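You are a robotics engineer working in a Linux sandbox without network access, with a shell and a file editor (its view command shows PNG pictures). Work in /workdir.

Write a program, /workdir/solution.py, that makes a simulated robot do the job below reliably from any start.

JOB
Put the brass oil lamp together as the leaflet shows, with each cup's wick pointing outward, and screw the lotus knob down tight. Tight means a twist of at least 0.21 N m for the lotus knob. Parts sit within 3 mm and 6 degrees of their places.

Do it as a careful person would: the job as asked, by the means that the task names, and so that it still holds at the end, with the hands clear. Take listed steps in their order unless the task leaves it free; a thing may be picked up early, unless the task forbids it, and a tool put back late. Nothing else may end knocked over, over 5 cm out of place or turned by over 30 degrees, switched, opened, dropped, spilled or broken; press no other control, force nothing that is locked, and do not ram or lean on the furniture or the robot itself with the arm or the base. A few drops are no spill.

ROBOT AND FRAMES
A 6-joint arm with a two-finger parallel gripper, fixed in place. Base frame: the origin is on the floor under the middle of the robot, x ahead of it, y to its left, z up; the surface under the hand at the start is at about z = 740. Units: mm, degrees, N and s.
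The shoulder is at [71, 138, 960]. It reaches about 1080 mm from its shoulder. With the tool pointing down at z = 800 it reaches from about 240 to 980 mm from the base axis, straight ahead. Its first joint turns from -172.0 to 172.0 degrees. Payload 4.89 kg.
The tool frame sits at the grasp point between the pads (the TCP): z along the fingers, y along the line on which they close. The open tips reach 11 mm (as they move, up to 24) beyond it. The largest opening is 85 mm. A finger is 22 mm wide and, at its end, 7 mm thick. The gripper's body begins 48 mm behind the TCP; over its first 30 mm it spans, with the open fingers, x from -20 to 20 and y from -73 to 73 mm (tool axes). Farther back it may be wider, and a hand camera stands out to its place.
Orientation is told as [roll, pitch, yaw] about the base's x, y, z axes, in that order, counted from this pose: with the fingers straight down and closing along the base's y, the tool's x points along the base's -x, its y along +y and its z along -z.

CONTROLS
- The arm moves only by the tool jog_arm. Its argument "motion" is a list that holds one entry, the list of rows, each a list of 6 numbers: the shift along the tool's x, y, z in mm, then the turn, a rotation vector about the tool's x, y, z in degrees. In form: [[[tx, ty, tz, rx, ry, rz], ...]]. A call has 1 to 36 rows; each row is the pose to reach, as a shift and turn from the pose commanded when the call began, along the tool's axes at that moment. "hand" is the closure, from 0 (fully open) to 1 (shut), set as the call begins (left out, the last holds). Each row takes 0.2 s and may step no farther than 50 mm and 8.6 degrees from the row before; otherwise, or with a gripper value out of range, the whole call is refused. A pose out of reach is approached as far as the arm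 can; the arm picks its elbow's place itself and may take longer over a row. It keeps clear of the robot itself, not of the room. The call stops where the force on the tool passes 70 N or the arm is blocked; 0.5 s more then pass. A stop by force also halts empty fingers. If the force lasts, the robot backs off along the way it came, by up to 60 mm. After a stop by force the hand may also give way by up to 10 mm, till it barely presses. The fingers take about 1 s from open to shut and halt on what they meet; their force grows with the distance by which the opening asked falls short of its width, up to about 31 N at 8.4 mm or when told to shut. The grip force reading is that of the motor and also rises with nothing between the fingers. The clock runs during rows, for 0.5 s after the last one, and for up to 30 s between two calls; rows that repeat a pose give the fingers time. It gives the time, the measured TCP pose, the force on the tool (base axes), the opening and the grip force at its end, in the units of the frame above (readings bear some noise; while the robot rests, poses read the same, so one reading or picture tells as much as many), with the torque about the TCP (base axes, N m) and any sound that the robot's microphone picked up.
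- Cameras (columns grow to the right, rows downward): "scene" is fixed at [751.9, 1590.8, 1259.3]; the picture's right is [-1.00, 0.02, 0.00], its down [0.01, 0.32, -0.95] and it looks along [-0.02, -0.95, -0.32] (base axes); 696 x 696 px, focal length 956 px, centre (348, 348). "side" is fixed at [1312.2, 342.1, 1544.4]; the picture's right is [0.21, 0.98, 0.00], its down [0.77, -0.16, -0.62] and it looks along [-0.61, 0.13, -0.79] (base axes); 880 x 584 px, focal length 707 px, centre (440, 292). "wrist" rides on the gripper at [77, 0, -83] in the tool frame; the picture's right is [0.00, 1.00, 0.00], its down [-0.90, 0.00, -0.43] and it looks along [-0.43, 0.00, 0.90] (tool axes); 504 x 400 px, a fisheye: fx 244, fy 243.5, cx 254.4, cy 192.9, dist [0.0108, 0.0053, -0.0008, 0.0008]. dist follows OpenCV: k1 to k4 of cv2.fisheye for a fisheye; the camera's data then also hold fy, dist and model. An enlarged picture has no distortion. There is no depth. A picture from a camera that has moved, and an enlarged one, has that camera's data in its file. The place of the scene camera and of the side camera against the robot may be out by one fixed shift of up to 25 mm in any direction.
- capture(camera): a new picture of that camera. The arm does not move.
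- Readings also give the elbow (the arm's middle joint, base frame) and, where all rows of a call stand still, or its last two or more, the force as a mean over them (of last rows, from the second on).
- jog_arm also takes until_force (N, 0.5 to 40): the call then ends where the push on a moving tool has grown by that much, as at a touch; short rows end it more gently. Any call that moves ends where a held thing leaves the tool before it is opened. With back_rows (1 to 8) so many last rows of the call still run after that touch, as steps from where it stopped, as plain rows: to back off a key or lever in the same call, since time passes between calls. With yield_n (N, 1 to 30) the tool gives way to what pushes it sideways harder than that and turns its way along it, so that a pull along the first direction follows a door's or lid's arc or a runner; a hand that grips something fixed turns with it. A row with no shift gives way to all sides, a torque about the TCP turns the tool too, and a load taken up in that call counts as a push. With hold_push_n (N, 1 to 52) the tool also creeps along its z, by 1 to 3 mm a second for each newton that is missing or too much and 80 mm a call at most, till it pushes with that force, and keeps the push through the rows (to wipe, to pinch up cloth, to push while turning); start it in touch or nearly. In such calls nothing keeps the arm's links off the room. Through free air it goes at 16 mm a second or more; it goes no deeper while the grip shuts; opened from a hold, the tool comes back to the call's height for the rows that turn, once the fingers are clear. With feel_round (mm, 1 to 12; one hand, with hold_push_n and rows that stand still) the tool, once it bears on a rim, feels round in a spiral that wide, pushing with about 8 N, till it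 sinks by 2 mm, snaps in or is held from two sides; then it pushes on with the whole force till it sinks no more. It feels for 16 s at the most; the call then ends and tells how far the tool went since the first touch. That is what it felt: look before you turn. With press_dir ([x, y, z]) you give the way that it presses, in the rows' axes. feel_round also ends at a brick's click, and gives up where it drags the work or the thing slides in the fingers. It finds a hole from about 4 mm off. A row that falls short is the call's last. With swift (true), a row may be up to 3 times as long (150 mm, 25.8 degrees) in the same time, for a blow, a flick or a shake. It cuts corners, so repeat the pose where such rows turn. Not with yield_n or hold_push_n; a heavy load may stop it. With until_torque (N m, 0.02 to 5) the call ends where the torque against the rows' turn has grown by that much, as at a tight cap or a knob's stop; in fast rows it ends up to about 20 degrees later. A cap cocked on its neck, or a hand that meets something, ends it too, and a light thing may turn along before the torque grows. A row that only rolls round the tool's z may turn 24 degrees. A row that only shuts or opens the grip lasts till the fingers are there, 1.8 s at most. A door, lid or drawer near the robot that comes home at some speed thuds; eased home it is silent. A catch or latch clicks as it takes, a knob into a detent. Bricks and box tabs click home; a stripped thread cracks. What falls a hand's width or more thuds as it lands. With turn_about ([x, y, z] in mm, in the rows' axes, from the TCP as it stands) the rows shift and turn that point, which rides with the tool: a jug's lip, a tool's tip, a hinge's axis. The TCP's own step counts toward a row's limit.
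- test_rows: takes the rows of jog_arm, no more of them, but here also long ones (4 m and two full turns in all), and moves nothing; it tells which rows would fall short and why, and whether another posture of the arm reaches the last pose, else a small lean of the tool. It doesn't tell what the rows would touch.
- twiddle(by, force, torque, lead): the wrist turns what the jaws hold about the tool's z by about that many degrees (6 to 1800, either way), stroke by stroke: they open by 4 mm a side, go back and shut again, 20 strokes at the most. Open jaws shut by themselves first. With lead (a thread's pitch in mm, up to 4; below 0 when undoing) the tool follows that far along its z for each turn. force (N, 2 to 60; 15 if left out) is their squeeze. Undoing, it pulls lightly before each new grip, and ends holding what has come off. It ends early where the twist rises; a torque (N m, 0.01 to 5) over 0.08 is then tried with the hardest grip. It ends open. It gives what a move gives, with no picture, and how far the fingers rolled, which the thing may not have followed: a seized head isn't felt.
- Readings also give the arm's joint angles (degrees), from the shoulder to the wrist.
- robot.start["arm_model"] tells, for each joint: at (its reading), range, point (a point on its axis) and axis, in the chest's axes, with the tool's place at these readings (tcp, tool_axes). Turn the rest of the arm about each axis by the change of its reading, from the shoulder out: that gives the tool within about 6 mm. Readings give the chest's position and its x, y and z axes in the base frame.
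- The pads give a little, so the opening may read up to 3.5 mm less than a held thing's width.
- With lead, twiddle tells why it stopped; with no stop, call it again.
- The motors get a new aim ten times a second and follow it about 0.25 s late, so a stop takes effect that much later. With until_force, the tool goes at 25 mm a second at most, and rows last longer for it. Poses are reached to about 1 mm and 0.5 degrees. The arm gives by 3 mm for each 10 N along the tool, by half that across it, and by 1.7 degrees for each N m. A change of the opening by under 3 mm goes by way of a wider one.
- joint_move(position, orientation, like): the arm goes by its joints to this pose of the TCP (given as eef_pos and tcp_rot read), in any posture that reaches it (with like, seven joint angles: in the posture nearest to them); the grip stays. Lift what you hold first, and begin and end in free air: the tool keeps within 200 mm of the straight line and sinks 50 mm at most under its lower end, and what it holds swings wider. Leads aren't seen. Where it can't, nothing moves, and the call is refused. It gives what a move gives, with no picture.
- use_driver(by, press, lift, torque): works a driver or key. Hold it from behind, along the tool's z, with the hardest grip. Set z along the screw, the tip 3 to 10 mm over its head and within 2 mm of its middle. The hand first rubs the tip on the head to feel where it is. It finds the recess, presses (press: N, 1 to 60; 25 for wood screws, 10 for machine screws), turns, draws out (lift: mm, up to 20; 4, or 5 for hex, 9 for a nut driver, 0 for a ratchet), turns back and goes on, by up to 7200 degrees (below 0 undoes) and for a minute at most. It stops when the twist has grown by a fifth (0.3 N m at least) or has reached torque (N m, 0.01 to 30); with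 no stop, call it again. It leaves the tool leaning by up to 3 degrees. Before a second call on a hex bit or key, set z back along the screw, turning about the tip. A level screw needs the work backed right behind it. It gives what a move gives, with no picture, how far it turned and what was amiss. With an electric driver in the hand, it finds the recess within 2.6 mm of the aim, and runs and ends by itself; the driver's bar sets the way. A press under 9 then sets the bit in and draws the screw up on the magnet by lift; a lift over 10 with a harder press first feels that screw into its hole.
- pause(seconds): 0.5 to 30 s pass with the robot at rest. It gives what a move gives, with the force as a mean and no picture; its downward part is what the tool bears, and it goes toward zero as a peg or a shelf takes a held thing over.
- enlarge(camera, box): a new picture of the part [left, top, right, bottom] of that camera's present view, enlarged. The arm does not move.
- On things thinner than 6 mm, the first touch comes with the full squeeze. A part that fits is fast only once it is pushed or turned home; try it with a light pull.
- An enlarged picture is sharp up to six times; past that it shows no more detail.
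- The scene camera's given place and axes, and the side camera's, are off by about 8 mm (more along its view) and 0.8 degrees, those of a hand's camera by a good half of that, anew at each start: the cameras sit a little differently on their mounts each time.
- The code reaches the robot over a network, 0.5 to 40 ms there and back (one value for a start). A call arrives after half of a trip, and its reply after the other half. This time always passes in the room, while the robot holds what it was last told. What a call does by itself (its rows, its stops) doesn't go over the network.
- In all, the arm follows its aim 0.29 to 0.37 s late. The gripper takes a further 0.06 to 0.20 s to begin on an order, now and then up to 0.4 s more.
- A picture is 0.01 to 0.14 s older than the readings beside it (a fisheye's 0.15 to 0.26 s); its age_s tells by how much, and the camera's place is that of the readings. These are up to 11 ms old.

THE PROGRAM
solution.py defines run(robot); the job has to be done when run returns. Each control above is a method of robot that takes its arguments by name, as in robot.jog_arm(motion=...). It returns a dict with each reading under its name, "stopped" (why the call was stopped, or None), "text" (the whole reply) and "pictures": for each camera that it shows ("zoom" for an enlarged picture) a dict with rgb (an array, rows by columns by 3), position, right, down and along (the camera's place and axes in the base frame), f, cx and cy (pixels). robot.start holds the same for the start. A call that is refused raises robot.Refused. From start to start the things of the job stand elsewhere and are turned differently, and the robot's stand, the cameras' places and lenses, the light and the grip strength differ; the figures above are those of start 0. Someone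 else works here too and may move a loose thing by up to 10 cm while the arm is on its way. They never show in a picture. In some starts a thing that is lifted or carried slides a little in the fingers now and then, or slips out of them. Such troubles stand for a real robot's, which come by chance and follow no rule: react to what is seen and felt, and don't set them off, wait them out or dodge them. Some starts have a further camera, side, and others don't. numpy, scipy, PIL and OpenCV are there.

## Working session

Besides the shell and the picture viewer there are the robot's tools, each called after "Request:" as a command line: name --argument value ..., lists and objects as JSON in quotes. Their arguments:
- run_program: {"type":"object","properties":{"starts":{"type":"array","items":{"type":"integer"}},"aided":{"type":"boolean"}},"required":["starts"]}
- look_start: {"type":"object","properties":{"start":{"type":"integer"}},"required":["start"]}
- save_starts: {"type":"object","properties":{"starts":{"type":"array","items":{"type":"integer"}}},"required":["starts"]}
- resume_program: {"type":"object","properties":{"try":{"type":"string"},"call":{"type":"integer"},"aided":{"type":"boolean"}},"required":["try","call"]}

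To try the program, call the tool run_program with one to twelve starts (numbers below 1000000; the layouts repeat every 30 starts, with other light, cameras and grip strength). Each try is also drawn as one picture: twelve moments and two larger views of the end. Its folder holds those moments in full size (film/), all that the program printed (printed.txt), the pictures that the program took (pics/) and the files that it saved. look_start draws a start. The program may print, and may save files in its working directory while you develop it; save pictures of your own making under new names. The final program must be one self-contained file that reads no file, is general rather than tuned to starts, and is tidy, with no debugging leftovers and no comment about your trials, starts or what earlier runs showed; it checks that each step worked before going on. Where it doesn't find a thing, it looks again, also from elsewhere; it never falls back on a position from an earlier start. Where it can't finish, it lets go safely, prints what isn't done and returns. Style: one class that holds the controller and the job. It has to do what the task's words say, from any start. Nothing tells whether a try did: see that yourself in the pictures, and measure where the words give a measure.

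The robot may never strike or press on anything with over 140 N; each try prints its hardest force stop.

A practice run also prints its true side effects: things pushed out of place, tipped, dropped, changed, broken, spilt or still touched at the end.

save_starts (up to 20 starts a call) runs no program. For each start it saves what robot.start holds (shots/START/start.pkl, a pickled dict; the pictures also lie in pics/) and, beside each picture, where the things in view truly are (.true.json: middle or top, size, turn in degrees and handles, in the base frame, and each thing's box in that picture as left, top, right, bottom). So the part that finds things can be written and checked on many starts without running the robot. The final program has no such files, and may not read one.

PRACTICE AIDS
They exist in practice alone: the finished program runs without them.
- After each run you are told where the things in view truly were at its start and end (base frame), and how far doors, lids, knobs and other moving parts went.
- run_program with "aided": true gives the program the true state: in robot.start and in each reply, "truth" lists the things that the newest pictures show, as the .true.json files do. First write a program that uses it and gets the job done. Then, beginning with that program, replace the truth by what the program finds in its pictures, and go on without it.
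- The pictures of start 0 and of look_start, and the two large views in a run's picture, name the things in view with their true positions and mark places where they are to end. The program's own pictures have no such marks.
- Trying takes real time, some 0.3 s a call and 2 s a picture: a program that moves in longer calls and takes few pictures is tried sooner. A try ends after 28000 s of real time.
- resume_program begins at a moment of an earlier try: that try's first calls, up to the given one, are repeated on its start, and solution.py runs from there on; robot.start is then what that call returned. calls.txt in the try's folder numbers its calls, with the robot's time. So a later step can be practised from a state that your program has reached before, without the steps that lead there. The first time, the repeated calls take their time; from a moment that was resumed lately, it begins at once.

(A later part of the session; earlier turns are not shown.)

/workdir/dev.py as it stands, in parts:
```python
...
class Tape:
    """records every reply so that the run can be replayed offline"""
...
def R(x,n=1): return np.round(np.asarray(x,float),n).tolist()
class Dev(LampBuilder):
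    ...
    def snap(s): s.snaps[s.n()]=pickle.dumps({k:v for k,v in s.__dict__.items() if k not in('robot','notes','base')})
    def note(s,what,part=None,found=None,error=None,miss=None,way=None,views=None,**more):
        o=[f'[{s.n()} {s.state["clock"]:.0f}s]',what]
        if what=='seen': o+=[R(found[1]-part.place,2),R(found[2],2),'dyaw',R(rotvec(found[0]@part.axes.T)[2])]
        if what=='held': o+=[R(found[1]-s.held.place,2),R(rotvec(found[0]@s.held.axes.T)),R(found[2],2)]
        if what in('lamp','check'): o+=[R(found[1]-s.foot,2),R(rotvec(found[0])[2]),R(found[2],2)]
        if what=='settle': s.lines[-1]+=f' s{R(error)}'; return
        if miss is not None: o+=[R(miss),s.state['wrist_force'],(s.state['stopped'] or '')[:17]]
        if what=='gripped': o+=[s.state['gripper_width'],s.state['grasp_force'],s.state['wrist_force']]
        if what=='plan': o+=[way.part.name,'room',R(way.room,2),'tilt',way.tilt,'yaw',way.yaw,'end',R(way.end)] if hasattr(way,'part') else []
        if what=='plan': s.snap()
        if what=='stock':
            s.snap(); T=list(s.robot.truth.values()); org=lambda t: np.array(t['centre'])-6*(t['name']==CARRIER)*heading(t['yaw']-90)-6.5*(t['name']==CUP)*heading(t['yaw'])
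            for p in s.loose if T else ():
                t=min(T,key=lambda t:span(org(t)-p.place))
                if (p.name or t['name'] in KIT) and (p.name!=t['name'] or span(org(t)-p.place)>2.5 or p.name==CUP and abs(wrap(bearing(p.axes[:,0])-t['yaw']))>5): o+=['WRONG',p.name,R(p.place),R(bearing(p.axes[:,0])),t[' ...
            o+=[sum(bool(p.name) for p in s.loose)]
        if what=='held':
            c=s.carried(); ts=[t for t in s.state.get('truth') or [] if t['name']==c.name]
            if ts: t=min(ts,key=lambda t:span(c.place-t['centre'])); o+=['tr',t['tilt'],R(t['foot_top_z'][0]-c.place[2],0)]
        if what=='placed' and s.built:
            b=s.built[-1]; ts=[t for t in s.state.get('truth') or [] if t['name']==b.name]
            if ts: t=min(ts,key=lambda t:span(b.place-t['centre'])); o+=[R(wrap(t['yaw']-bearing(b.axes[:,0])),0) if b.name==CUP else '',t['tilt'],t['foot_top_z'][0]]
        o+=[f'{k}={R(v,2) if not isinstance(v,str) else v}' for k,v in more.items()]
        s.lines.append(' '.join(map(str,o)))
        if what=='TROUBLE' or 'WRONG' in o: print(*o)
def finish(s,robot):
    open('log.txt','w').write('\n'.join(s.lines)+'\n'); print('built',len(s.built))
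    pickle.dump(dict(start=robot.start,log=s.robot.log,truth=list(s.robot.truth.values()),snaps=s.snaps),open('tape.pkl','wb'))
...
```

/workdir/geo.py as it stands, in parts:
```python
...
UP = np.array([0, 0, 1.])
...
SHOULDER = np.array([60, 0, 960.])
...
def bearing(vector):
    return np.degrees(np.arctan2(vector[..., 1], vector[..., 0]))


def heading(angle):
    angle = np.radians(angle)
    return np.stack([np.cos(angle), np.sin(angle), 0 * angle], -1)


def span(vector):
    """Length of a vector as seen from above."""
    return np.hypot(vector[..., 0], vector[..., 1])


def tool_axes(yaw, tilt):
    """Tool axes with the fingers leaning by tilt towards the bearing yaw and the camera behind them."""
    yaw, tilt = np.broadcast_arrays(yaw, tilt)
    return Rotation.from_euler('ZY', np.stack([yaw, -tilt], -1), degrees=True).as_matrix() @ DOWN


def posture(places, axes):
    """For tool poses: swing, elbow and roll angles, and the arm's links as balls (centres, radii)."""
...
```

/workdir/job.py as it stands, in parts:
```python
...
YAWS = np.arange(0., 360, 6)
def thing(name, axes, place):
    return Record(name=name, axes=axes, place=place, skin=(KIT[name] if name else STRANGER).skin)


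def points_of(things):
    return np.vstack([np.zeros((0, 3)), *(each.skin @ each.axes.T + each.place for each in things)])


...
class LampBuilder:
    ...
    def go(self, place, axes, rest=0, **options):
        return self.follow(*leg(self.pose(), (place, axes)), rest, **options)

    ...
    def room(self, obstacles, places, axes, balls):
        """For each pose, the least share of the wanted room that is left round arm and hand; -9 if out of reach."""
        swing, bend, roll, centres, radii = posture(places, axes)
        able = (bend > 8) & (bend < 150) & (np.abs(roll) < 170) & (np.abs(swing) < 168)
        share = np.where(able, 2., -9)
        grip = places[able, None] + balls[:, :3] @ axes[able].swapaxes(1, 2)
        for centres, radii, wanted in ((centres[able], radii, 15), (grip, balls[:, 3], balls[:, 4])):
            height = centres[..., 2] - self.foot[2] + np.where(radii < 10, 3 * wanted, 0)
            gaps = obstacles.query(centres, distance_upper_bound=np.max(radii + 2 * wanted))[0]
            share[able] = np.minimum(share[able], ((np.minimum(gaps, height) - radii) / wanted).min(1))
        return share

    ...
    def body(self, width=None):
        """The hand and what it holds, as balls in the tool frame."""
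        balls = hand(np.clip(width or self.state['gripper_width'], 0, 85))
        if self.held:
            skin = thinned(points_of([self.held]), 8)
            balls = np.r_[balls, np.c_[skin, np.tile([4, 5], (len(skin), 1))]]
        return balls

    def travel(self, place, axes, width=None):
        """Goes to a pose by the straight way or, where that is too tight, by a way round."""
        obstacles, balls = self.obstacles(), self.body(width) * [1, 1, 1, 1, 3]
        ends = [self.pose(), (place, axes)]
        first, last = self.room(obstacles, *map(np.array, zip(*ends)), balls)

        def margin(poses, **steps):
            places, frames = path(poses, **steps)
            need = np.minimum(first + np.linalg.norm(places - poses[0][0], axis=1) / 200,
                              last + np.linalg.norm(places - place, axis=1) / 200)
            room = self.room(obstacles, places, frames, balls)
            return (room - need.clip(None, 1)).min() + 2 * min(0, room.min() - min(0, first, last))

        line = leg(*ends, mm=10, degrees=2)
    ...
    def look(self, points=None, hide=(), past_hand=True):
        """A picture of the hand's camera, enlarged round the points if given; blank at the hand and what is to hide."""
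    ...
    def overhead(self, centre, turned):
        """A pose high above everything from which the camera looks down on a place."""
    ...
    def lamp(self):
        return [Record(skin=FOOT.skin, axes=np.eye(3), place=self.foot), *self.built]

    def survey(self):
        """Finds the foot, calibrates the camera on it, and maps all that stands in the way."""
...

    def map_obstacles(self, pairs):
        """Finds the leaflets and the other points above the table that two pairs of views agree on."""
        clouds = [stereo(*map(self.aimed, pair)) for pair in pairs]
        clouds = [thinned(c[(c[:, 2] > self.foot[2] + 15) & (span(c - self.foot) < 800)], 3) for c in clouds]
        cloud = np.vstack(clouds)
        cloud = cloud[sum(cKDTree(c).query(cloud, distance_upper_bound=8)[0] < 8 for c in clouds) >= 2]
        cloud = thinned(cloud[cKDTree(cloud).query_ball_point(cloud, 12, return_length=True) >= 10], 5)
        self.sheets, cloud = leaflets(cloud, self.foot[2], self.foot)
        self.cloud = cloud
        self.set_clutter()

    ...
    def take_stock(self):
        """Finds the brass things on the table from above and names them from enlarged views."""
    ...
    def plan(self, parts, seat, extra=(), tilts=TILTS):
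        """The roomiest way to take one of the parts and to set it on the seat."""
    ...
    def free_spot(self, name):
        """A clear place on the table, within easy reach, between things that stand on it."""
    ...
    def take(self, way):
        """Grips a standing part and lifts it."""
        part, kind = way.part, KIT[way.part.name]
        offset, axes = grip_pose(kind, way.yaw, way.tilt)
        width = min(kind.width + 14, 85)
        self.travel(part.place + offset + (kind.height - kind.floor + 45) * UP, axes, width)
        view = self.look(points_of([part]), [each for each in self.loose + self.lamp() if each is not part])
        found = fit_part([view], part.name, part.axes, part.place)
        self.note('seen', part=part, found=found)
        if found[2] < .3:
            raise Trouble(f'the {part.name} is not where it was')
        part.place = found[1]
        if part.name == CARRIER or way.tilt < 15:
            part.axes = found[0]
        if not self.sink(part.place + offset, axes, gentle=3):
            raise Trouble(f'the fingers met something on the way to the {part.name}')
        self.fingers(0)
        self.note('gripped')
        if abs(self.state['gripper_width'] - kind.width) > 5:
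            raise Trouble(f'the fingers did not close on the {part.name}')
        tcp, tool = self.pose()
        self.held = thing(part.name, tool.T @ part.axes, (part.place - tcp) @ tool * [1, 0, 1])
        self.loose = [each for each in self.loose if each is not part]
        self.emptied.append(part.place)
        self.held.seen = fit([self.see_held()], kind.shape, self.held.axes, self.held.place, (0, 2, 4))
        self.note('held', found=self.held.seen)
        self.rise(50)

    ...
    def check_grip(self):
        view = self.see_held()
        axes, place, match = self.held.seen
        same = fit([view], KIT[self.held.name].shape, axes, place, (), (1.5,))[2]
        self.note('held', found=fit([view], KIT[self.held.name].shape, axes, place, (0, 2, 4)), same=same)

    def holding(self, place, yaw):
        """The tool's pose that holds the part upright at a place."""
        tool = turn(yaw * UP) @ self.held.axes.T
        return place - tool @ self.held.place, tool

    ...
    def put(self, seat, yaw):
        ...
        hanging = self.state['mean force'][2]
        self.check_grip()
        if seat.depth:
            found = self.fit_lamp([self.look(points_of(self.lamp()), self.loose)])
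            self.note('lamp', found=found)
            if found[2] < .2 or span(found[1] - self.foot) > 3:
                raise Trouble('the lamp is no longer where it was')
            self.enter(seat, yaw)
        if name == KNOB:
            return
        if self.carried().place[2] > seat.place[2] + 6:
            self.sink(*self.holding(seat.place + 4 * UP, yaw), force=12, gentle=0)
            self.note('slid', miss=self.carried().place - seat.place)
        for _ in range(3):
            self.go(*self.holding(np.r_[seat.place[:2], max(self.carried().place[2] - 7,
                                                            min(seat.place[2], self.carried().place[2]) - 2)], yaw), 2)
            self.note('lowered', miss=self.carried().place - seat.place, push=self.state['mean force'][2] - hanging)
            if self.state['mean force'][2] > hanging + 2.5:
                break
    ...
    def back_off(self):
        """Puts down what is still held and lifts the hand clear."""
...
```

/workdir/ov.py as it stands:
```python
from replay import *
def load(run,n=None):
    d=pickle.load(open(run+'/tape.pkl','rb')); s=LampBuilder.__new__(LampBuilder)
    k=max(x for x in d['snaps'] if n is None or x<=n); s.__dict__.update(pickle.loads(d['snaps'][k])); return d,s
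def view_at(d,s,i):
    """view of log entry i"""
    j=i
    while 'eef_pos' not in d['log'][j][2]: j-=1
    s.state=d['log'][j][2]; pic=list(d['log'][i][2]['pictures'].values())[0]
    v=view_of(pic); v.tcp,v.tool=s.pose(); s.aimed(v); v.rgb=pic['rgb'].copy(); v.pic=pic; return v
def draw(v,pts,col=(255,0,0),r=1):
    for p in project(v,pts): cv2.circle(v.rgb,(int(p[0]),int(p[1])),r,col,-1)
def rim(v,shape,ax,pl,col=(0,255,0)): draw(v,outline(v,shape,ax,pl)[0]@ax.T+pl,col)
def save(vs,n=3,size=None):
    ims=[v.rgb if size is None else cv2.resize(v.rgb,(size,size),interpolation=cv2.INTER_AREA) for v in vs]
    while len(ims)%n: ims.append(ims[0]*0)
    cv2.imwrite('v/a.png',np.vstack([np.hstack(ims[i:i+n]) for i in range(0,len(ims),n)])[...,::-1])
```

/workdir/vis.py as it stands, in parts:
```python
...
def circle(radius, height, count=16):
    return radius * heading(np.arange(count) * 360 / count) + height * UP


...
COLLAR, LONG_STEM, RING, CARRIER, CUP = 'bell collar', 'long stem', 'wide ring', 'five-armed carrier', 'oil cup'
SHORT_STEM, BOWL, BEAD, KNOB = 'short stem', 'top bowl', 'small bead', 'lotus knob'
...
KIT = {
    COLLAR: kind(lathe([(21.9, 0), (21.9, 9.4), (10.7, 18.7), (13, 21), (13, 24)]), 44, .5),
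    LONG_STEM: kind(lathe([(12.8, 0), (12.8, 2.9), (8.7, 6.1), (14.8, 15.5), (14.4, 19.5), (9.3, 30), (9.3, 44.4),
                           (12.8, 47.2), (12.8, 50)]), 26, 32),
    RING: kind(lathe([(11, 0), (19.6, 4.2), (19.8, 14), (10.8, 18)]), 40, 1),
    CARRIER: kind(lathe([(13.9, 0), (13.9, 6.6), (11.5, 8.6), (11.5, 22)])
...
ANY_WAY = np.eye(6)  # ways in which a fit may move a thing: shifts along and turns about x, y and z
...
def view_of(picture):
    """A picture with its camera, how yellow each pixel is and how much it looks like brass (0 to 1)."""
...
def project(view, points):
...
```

View /workdir/v/a.png

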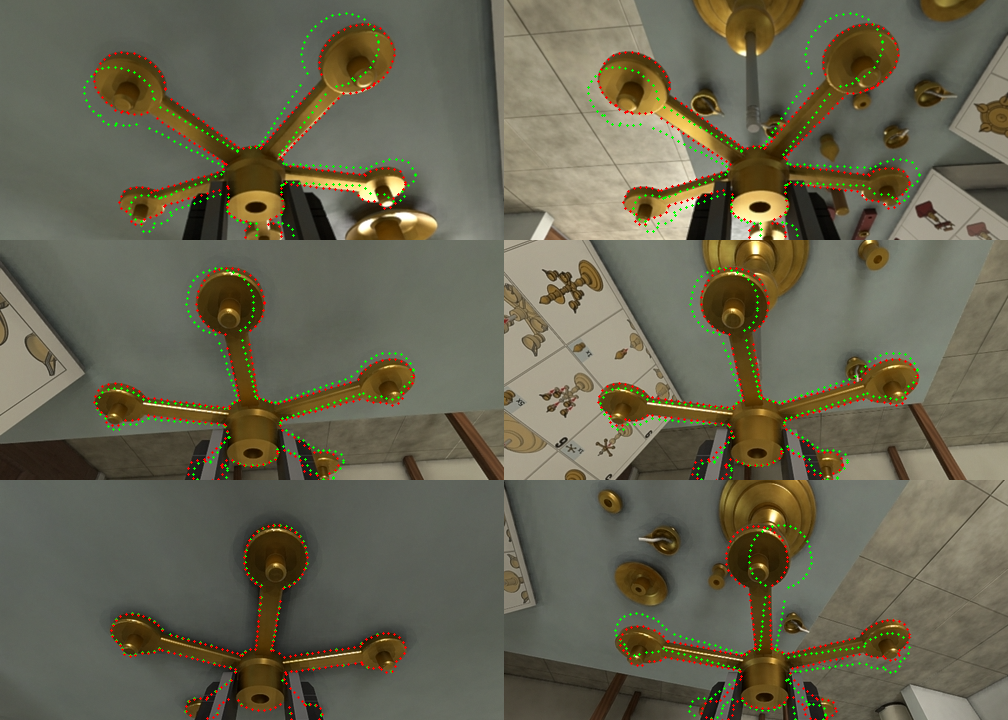

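```bash
cd /workdir && python3 - <<'EOF'
s=open('job.py').read()
s=s.replace('''    def map_obstacles(self, pairs):''','''    def inspect(self, place, hide):
        """Close views of what lies at a place, from up to four directions that differ as much as may be."""
        axes = tool_axes(*np.array([(yaw, tilt) for yaw in YAWS[::3] for tilt in (-20, 0, 20, 36)]).T)
        places, obstacles, views = place + 15 * UP - 120 * axes[:, :, 2], self.obstacles(), []
        eyes = places + axes @ self.mount.at
        sight = cKDTree(points_of(hide)).query(np.linspace(place + 15 * UP, eyes, 40))[0].min(0)
        merit = np.where(self.room(obstacles, places, axes, self.body()) > 1.5, 200 * np.minimum(sight / 25, 1), 0)
        chosen = []
        while len(chosen) < 4 and merit.max() > 40:
            chosen.append(np.argmax(merit - eyes[:, 2] / 100))
            merit = np.minimum(merit, np.linalg.norm(eyes - eyes[chosen[-1]], axis=1))
        for i in sorted(chosen, key=posture(places, axes)[2].__getitem__):
            self.travel(places[i], axes[i])
            views.append(self.look(np.r_[circle(50, 0), circle(50, 40)] + place, hide))
        return views

    def map_obstacles(self, pairs):''')
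s=s.replace("(0, 2, 4))","ANY_WAY[[0, 2, 4]])").replace("place, (), (1.5,))","place, ANY_WAY[:0], (1.5,))")
s=s.replace("""        if name == KNOB:
            return
        if self.carried""","""        if name == KNOB and seat.depth:
            return
        if self.carried""")
s=s.replace("np.abs(roll) < 170","np.abs(roll) < 168")
s=s.replace("""        first, last = self.room(obstacles, *map(np.array, zip(*ends)), balls)
""","""        first, last = self.room(obstacles, *map(np.array, zip(*ends)), balls).clip(-.2)
""")
open('job.py','w').write(s)
EOF
cat > dev_drop.py <<'EOF'
def run(robot):
    s=Dev(Tape(robot)); out=[]; rng=np.random.default_rng(int(robot.start['eef_pos'][0]*10))
    try:
        for _ in range(3):
            try: s.survey(); s.take_stock(); break
            except Trouble as e: print(e)
        for name in [COLLAR,LONG_STEM,RING,CUP,CUP,SHORT_STEM,BEAD,KNOB,CUP,BOWL,CARRIER]:
          try:
            parts=[p for p in s.loose if p.name==name]
            if not parts: continue
            spot=s.free_spot(name); way=s.plan(parts,spot)
            if way.room<.5: continue
            s.take(way); h=rng.choice([100,170,250]); dr=heading(bearing(spot.place-SHOULDER)+rng.choice([-90,90]))
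            s.travel(*s.holding(spot.place+h*UP-60*dr,way.end))
            before=[t['centre'] for t in s.robot.truth.values() if t['name']==name and t['centre'][2]<790]
            s.go(*s.holding(spot.place+h*UP+60*dr+10*UP,way.end),hand=1-(KIT[name].width+3.5)/85)
            s.held=None; s.robot.pause(seconds=3)
            s.travel(*s.overhead(spot.place,0)); r=s.robot.capture(camera='wrist')
            ts=[t for t in r['truth'] if t['name']==name and t['centre'] not in before and t['centre'][2]>700 and all(span(np.array(t['centre'])-b)>5 for b in before)]
            if not ts: print(name,h,'lost'); continue
            t=ts[0]; c=np.r_[t['centre'][:2],s.foot[2]]
            print(name,h,'tilt',t['tilt'],'off',R(span(c-spot.place),0),'z',t['foot_top_z'][0],end='; ')
            s.loose.append(thing(None,np.eye(3),c)); s.emptied.append(c)
            if t['tilt']>3:
                n=s.n(); vs=s.inspect(c+np.r_[rng.normal(0,5,2),0],s.lamp()); out.append((name,t,n,s.n())); s.snap()
          except Trouble as e:
            print(name,e); s.back_off()
        s.snap(); n=s.n(); s.take_stock()
    except Exception: print(traceback.format_exc()[-700:])
    finally: finish(s,robot); pickle.dump(out,open('drops.pkl','wb'))
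EOF
cat geo.py vis.py job.py dev.py dev_drop.py | sed "s/ or 'WRONG' in o: print/: print/" > solution.py; python3 -c "import solution"
```

```text
(no output)
```

Request:
run_program --starts '[8,13,14,19]' --aided true

```text
start 8: the program ran to its end; ended at 558 s after 325 calls; force stops 0; side effects: lamp neck on the floor; lamp bowl on the floor; lamp cup0 on the floor; lamp cup2 on the floor; lamp bowl was dropped, not set down; lamp neck was dropped, not set down; picture: runs/023_start8/film.png
truly, at the start (base frame, mm): lamp foot middle [615.0, 470.0, 855.0], turned -39.0 degrees; bell collar middle [903.0, 319.0, 752.0], turned -110.0 degrees; long stem middle [828.0, 461.0, 765.0], turned 162.0 degrees; wide ring middle [805.0, 252.0, 749.0], turned -68.0 degrees; five-armed carrier middle [698.0, 155.0, 751.0], turned 138.0 degrees; short stem middle [976.0, 305.0, 758.0], turned 17.0 degrees; top bowl middle [561.0, 290.0, 753.0], turned -48.0 degrees; small bead middle [463.0, 436.0, 747.0], turned 74.0 degrees; oil cup middle [754.0, 382.0, 754.0], turned 101.0 degrees; oil cup middle [556.0, 657.0, 754.0], turned 167.0 degrees; oil cup middle [512.0, 565.0, 754.0], turned -129.0 degrees; oil cup middle [440.0, 500.0, 754.0], turned 48.0 degrees; oil cup middle [754.0, 488.0, 754.0], turned -42.0 degrees; lotus knob middle [389.0, 539.0, 766.0], turned 122.0 degrees; star die middle [301.0, 541.0, 748.0], turned -45.0 degrees; wooden piston middle [354.0, 608.0, 776.0], turned -45.0 degrees
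truly, at the end (base frame, mm): lamp foot middle [615.0, 470.0, 855.0], turned -39.0 degrees; bell collar middle [691.0, 241.0, 752.0], turned -110.0 degrees; long stem middle [141.0, 636.0, 754.0], turned 32.0 degrees; wide ring middle [849.0, 353.0, 749.0], turned 28.0 degrees; five-armed carrier middle [538.0, 342.0, 751.0], turned 130.0 degrees; short stem middle [640.0, -1356.0, 11.0], turned 7.0 degrees; top bowl middle [-182.0, -636.0, 13.0], turned -44.0 degrees; small bead middle [824.0, 257.0, 747.0], turned 73.0 degrees; oil cup middle [1520.0, 359.0, 12.0], turned -26.0 degrees; oil cup middle [556.0, 657.0, 754.0], turned 167.0 degrees; oil cup middle [1342.0, 597.0, 14.0], turned -87.0 degrees; oil cup middle [580.0, 138.0, 753.0], turned 48.0 degrees; oil cup middle [754.0, 488.0, 754.0], turned -42.0 degrees; lotus knob middle [732.0, 437.0, 754.0], turned 165.0 degrees; press barrel middle [414.0, 668.0, 768.0], turned -45.0 degrees; wooden piston middle [354.0, 608.0, 776.0], turned -45.0 degrees
bell collar 100 tilt 0 off 59.0 z 740.0; long stem 170 tilt 95 off 76.0 z 731.0; wide ring 100 tilt 180 off 71.0 z 740.0; oil cup 250 lost
oil cup 250 lost
short stem 100 lost
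small bead 250 tilt 0 off 32.0 z 740.0; lotus knob 100 tilt 94 off 85.0 z 731.0; oil cup 170 tilt 178 off 240.0 z 738.0; top bowl 100 lost
five-armed carrier 100 tilt 0 off 57.0 z 740.0; built 0

start 13: the program ran to its end; ended at 423 s after 254 calls; force stops 0; side effects: lamp cup1 was dropped, not set down; lamp bowl was dropped, not set down; lamp cup3 was dropped, not set down; picture: runs/023_start13/film.png
truly, at the start (base frame, mm): lamp foot middle [357.0, 722.0, 855.0], turned -179.0 degrees; bell collar middle [634.0, 799.0, 752.0], turned -27.0 degrees; long stem middle [606.0, 680.0, 765.0], turned -101.0 degrees; wide ring middle [539.0, 862.0, 749.0], turned 88.0 degrees; five-armed carrier middle [584.0, 542.0, 751.0], turned 3.0 degrees; short stem middle [407.0, 489.0, 758.0], turned 106.0 degrees; top bowl middle [414.0, 581.0, 753.0], turned -144.0 degrees; small bead middle [475.0, 844.0, 747.0], turned 93.0 degrees; oil cup middle [482.0, 698.0, 754.0], turned 10.0 degrees; oil cup middle [220.0, 616.0, 754.0], turned -161.0 degrees; oil cup middle [196.0, 791.0, 754.0], turned 106.0 degrees; oil cup middle [261.0, 544.0, 754.0], turned 133.0 degrees; oil cup middle [472.0, 781.0, 754.0], turned 95.0 degrees; lotus knob middle [153.0, 652.0, 766.0], turned -143.0 degrees; wooden piston middle [20.0, 630.0, 776.0], turned 0.0 degrees; press barrel middle [20.0, 715.0, 768.0], turned 0.0 degrees
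truly, at the end (base frame, mm): lamp foot middle [361.0, 798.0, 855.0], turned -179.0 degrees; bell collar middle [634.0, 799.0, 752.0], turned -27.0 degrees; long stem middle [117.0, 773.0, 754.0], turned -113.0 degrees; wide ring middle [539.0, 862.0, 749.0], turned 88.0 degrees; five-armed carrier middle [584.0, 542.0, 751.0], turned 3.0 degrees; short stem middle [144.0, 723.0, 758.0], turned 128.0 degrees; top bowl middle [307.0, 517.0, 753.0], turned -67.0 degrees; small bead middle [131.0, 670.0, 747.0], turned -142.0 degrees; oil cup middle [487.0, 703.0, 754.0], turned 15.0 degrees; oil cup middle [432.0, 672.0, 751.0], turned 145.0 degrees; oil cup middle [196.0, 791.0, 754.0], turned 106.0 degrees; oil cup middle [343.0, 455.0, 760.0], turned -48.0 degrees; oil cup middle [264.0, 620.0, 753.0], turned 21.0 degrees; lotus knob middle [154.0, 650.0, 766.0], turned -143.0 degrees; wooden piston middle [20.0, 630.0, 776.0], turned 0.0 degrees; star die middle [30.0, 545.0, 748.0], turned 0.0 degrees
the lamp foot is no longer where it was
long stem 100 tilt 95 off 24.0 z 731.0; oil cup 250 tilt 0 off 200.0 z 740.0; oil cup 100 tilt 178 off 54.0 z 738.0; short stem 100 tilt 0 off 46.0 z 740.0; small bead 170 tilt 0 off 50.0 z 740.0; oil cup 170 tilt 68 off 271.0 z 727.0; top bowl no free way for the arm
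five-armed carrier no free way for the arm
Traceback (most recent call last):
  File "solution.py", line 1084, in run
    s.snap(); n=s.n(); s.take_stock()
                       ~~~~~~~~~~~~^^
  File "solution.py", line 714, in take_stock
    self.travel(*pose)
    ~~~~~~~~~~~^^^^^^^
  File "solution.py", line 555, in travel
    raise Trouble('no free way for the arm')
<run_path>.Trouble: no free way for the arm

built 0

start 14: the program ran to its end; ended at 469 s after 285 calls; force stops 0; side effects: lamp neck on the floor; press die was pushed out of place; press stand was pushed out of place; lamp bud was dropped, not set down; lamp neck was dropped, not set down; picture: runs/023_start14/film.png
truly, at the start (base frame, mm): lamp foot middle [690.0, 414.0, 855.0], turned -148.0 degrees; bell collar middle [985.0, 331.0, 752.0], turned -141.0 degrees; long stem middle [904.0, 223.0, 765.0], turned 52.0 degrees; wide ring middle [871.0, 398.0, 749.0], turned 77.0 degrees; five-armed carrier middle [763.0, 127.0, 751.0], turned 31.0 degrees; short stem middle [891.0, 301.0, 758.0], turned -50.0 degrees; top bowl middle [624.0, 198.0, 753.0], turned -142.0 degrees; small bead middle [731.0, 541.0, 747.0], turned -119.0 degrees; oil cup middle [822.0, 304.0, 754.0], turned -141.0 degrees; oil cup middle [532.0, 423.0, 754.0], turned 48.0 degrees; oil cup middle [598.0, 519.0, 754.0], turned -141.0 degrees; oil cup middle [783.0, 499.0, 754.0], turned 15.0 degrees; oil cup middle [547.0, 601.0, 754.0], turned 121.0 degrees; lotus knob middle [504.0, 272.0, 766.0], turned 53.0 degrees; wooden piston middle [389.0, 573.0, 776.0], turned -45.0 degrees; star die middle [336.0, 506.0, 748.0], turned -45.0 degrees
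truly, at the end (base frame, mm): lamp foot middle [690.0, 414.0, 855.0], turned -148.0 degrees; bell collar middle [985.0, 331.0, 752.0], turned -141.0 degrees; long stem middle [962.0, 240.0, 765.0], turned 62.0 degrees; wide ring middle [530.0, 459.0, 749.0], turned -168.0 degrees; five-armed carrier middle [517.0, 316.0, 751.0], turned 27.0 degrees; short stem middle [685.0, -42.0, 11.0], turned -63.0 degrees; top bowl middle [594.0, 204.0, 753.0], turned -145.0 degrees; small bead middle [861.0, 181.0, 747.0], turned 179.0 degrees; oil cup middle [513.0, 613.0, 753.0], turned -171.0 degrees; oil cup middle [472.0, 377.0, 753.0], turned -165.0 degrees; oil cup middle [438.0, 597.0, 757.0], turned 128.0 degrees; oil cup middle [783.0, 499.0, 754.0], turned 15.0 degrees; oil cup middle [550.0, 602.0, 754.0], turned 112.0 degrees; lotus knob middle [664.0, 256.0, 754.0], turned 160.0 degrees; brass die middle [582.0, 682.0, 748.0], turned -88.0 degrees; press barrel middle [449.0, 634.0, 768.0], turned -45.0 degrees
long stem the long stem is not where it was
wide ring 100 tilt 0 off 60.0 z 740.0; oil cup 100 tilt 65 off 110.0 z 723.0; oil cup 100 tilt 68 off 82.0 z 729.0; short stem 170 lost
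small bead 250 tilt 0 off 44.0 z 740.0; lotus knob 250 tilt 94 off 63.0 z 731.0; oil cup stopped in row 2: the held thing left the tool; the commanded pose is now the measured one
top bowl stopped in row 2: the held thing left the tool; the commanded pose is now the measured one
five-armed carrier 100 tilt 0 off 55.0 z 740.0; built 0

start 19: the program ran to its end; ended at 550 s after 313 calls; force stops 0; side effects: press stand tipped; press stand on the floor; press die on the floor; press barrel was pushed out of place; press piston was pushed out of place; press die was pushed out of place; picture: runs/023_start19/film.png
truly, at the start (base frame, mm): lamp foot middle [653.0, 378.0, 855.0], turned 175.0 degrees; bell collar middle [810.0, 284.0, 752.0], turned 120.0 degrees; long stem middle [863.0, 246.0, 765.0], turned 51.0 degrees; wide ring middle [776.0, 436.0, 749.0], turned 132.0 degrees; five-armed carrier middle [716.0, 151.0, 751.0], turned -40.0 degrees; short stem middle [608.0, 225.0, 758.0], turned -150.0 degrees; top bowl middle [368.0, 439.0, 753.0], turned 21.0 degrees; small bead middle [723.0, 523.0, 747.0], turned -93.0 degrees; oil cup middle [559.0, 691.0, 754.0], turned 10.0 degrees; oil cup middle [626.0, 614.0, 754.0], turned 89.0 degrees; oil cup middle [888.0, 341.0, 754.0], turned 171.0 degrees; oil cup middle [499.0, 473.0, 754.0], turned 81.0 degrees; oil cup middle [502.0, 318.0, 754.0], turned 54.0 degrees; lotus knob middle [496.0, 661.0, 766.0], turned 25.0 degrees; leaflet middle [455.0, 100.0, 873.0], turned 130.0 degrees
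truly, at the end (base frame, mm): lamp foot middle [653.0, 378.0, 855.0], turned 175.0 degrees; bell collar middle [500.0, 534.0, 752.0], turned 111.0 degrees; long stem middle [481.0, 577.0, 754.0], turned 101.0 degrees; wide ring middle [662.0, 657.0, 749.0], turned -169.0 degrees; five-armed carrier middle [554.0, 284.0, 751.0], turned -37.0 degrees; short stem middle [771.0, 304.0, 758.0], turned -149.0 degrees; top bowl middle [720.0, 547.0, 753.0], turned 17.0 degrees; small bead middle [369.0, 549.0, 747.0], turned -109.0 degrees; oil cup middle [631.0, 465.0, 753.0], turned -180.0 degrees; oil cup middle [605.0, 627.0, 754.0], turned 128.0 degrees; oil cup middle [889.0, 339.0, 754.0], turned 177.0 degrees; oil cup middle [856.0, 352.0, 754.0], turned -119.0 degrees; oil cup middle [757.0, 416.0, 753.0], turned -24.0 degrees; lotus knob middle [475.0, 619.0, 754.0], turned -34.0 degrees; leaflet middle [455.0, 100.0, 873.0], turned 130.0 degrees
bell collar 170 tilt 0 off 55.0 z 740.0; long stem 100 tilt 95 off 50.0 z 731.0; wide ring 250 tilt 0 off 373.0 z 740.0; oil cup 170 tilt 178 off 181.0 z 738.0; oil cup 100 tilt 0 off 89.0 z 740.0; short stem 100 tilt 0 off 53.0 z 740.0; small bead 100 tilt 180 off 21.0 z 740.0; lotus knob the fingers met something on the way to the lotus knob
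oil cup 170 tilt 65 off 136.0 z 723.0; top bowl no free way for the arm
five-armed carrier 250 tilt 0 off 46.0 z 740.0; built 0
```

```bash
cd /workdir; cat > changes.py <<'EOF'
import pickle,sys,numpy as np
d=pickle.load(open(sys.argv[1]+'/tape.pkl','rb')); last={}
for i,(n,k,r) in enumerate(d['log']):
    if 'eef_pos' in r: tcp=r['eef_pos']; rot=r['tcp_rot']
    if r.get('heard') or (r.get('stopped') and 'push' not in r['stopped']): print(i+1,tcp,np.round(rot),r.get('heard'),(r.get('stopped') or '')[:60])
    for t in r.get('truth') or []:
        if t['name'] in sys.argv[2:] or not sys.argv[2:] and not any(x in t['name'] for x in('cup','leaflet','collar','stem','ring','carrier','bowl','bead','knob')):
            c=np.array(t['centre']); o=last.get(t['name'])
            if o is not None and np.linalg.norm(c-o[0])>3: print(i+1,n,t['name'],o,c,'tcp',tcp,np.round(rot))
            last[t['name']]=(c,i+1)
EOF
python3 changes.py runs/023_start19 | cut -c1-200; echo; python3 changes.py runs/023_start14 | cut -c1-200
```

```text
111 [407.3, 599.1, 942.0] [-0.  0. 90.] thud 
126 jog_arm wooden piston (array([354., 608., 776.]), 123) [259. 592. 776.] tcp [413.7, 557.5, 1090.7] [-0. -8. 57.]
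143 [793.0, 246.6, 1025.2] [   0.   -6. -144.] thud, thud 
155 [837.2, 379.8, 957.3] [-0. -0. 27.] thud 
180 [778.7, 477.2, 881.3] [  0.   0. -89.] thud 
191 [805.5, 196.5, 895.4] [-0. -0. 30.] thud 
205 [438.9, 503.4, 876.6] [   0.   -6. -174.] thud 
219 jog_arm press barrel (array([414., 671., 768.]), 218) [448. 650. 768.] tcp [501.4, 654.2, 859.2] [  -0.   -7. -105.]
219 jog_arm brass die (array([470., 739., 748.]), 202) [569. 726. 748.] tcp [501.4, 654.2, 859.2] [  -0.   -7. -105.]
221 [495.7, 664.0, 853.1] [   0.   -6. -102.] None stopped in row 2: the force on the tool changed by as much a
222 [497.7, 313.5, 835.0] [  -0.   -6. -108.] thud, thud, thud 
269 [607.0, 195.6, 1032.1] [  0.   0. -96.] thud 

136 jog_arm brass die (array([506., 704., 748.]), 131) [582. 682. 748.] tcp [526.9, 657.6, 866.5] [  -0.  -20. -108.]
145 [504.5, 476.8, 883.4] [   0.    0. -110.] thud 
145 jog_arm wooden piston (array([389., 573., 776.]), 144) [382. 580. 776.] tcp [504.5, 476.8, 883.4] [   0.    0. -110.]
168 [789.7, 321.2, 966.3] [  0.  -6. -54.] thud, thud 
169 [789.8, 321.1, 966.3] [  0.  -6. -54.] thud 
183 [786.8, 318.9, 1028.2] [ -0. -20.  24.] thud 
194 [701.6, 328.0, 1040.3] [  0.  -6. -78.] thud 
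217 [529.6, 415.7, 825.5] [  0. -12.  72.] None stopped in row 2: the held thing left the tool; the commande
226 [625.0, 199.1, 835.3] [ -0. -12. -90.] None stopped in row 2: the held thing left the tool; the commande
236 [574.0, 217.3, 882.4] [ -0.   0. -90.] thud 
```

View /workdir/runs/023_start19/film.png

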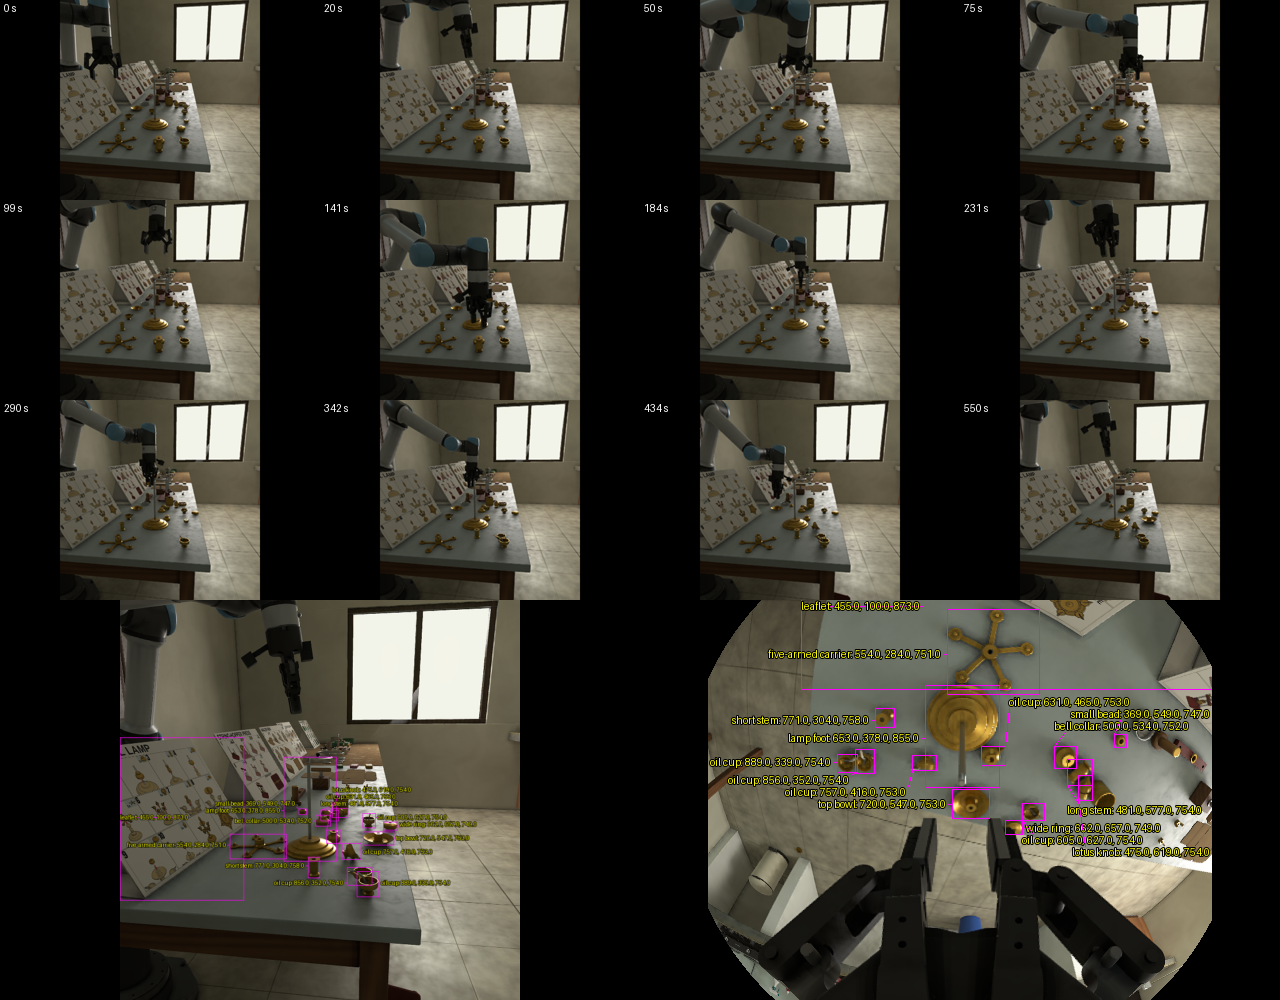

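```bash
cd /workdir && cat > t16.py <<'EOF'
from ov import *
vs=[]
for run in sys.argv[1:]:
    d,s=load(run,110)
    pic=d['start']['pictures'].get('side') or d['start']['pictures']['scene']
    caps=[i for i in range(45) if d['log'][i][0]=='capture' and 'wrist' in d['log'][i][2]['pictures']]
    c=s.cloud[span(s.cloud-s.foot)<700]
    print(run,len(c),'max z',c[:,2].max(), np.percentile(c[:,2],[50,90,99]))
    v=view_of(pic); v.rgb=pic['rgb'].copy(); raw=v.rgb.copy(); draw(v,c,(0,255,0),1)
    m=project(v,np.array([[440,740,800.]]))[0].astype(int); x0,y0=np.clip(m-[130,130],0,None)
    for im in(raw,v.rgb): vs.append(Record(rgb=cv2.resize(im[y0:y0+260,x0:x0+260],(520,520),interpolation=cv2.INTER_CUBIC)))
save(vs,2)
EOF
python3 t16.py runs/023_start19 runs/023_start14
```

```text
runs/023_start19 1592 max z 934.29940115348 [778.00291761 856.25775062 919.17734132]
runs/023_start14 822 max z 824.6522392799644 [766.33375635 806.16546876 816.50132703]
```

View /workdir/v/a.png

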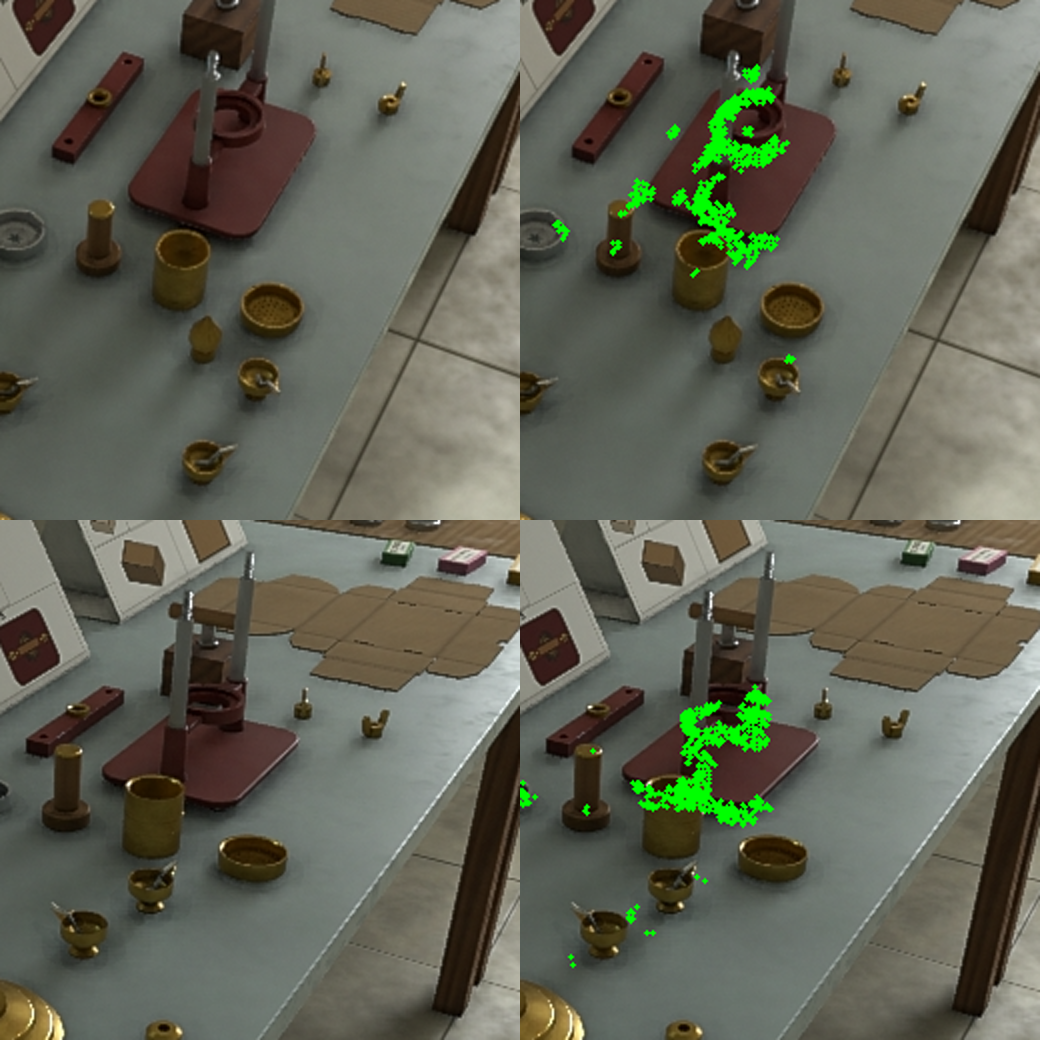

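```bash
cd /workdir; cat > t17.py <<'EOF'
from ov import *
d,s=load('runs/023_start19',110)
caps=[i for i in range(45) if d['log'][i][0]=='capture' and 'wrist' in d['log'][i][2]['pictures']]
vs=[view_at(d,s,i) for i in caps]
out=[]
for v in vs:
    m=project(v,np.array([[385,760,830.]]))[0].astype(int)
    if 60<m[0]<444 and 50<m[1]<350:
        x0,y0=np.clip(m-[80,80],0,[344,240]); k=4
        im=cv2.resize(v.rgb[y0:y0+160,x0:x0+160],None,fx=k,fy=k,interpolation=cv2.INTER_CUBIC)
        for a in eval(sys.argv[1]):
            for z in range(740,961,20):
                p=(project(v,np.array([[*a,z]]))[0]-[x0,y0])*k; cv2.circle(im,(int(p[0]),int(p[1])),2,(0,255,0) if z%100!=40 else (0,0,255),-1)
        out.append(Record(rgb=im))
print(len(out)); save(out[:6],3,440)
EOF
python3 t17.py "[(400,753),(318,835)]"; python3 - <<'EOF'
import json,glob
for n in (19,0,1,4):
    print(n,sorted({(t['name'],tuple(t['centre']),tuple(t['size'])) for f in glob.glob(f'/workdir/shots/{n}/pics/*.true.json') for t in (lambda j: j if isinstance(j,list) else j['things'])(json.load(open(f))) if 'press' in t['name'] or 'piston' in t['name'] or 'die' in t['name']}))
EOF
```

```text
5
19 []
0 []
1 [('star die', (-120.0, 595.0, 748.0), (58.0, 58.0, 16.0))]
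4 [('star die', (-120.0, 595.0, 748.0), (58.0, 58.0, 16.0))]
```

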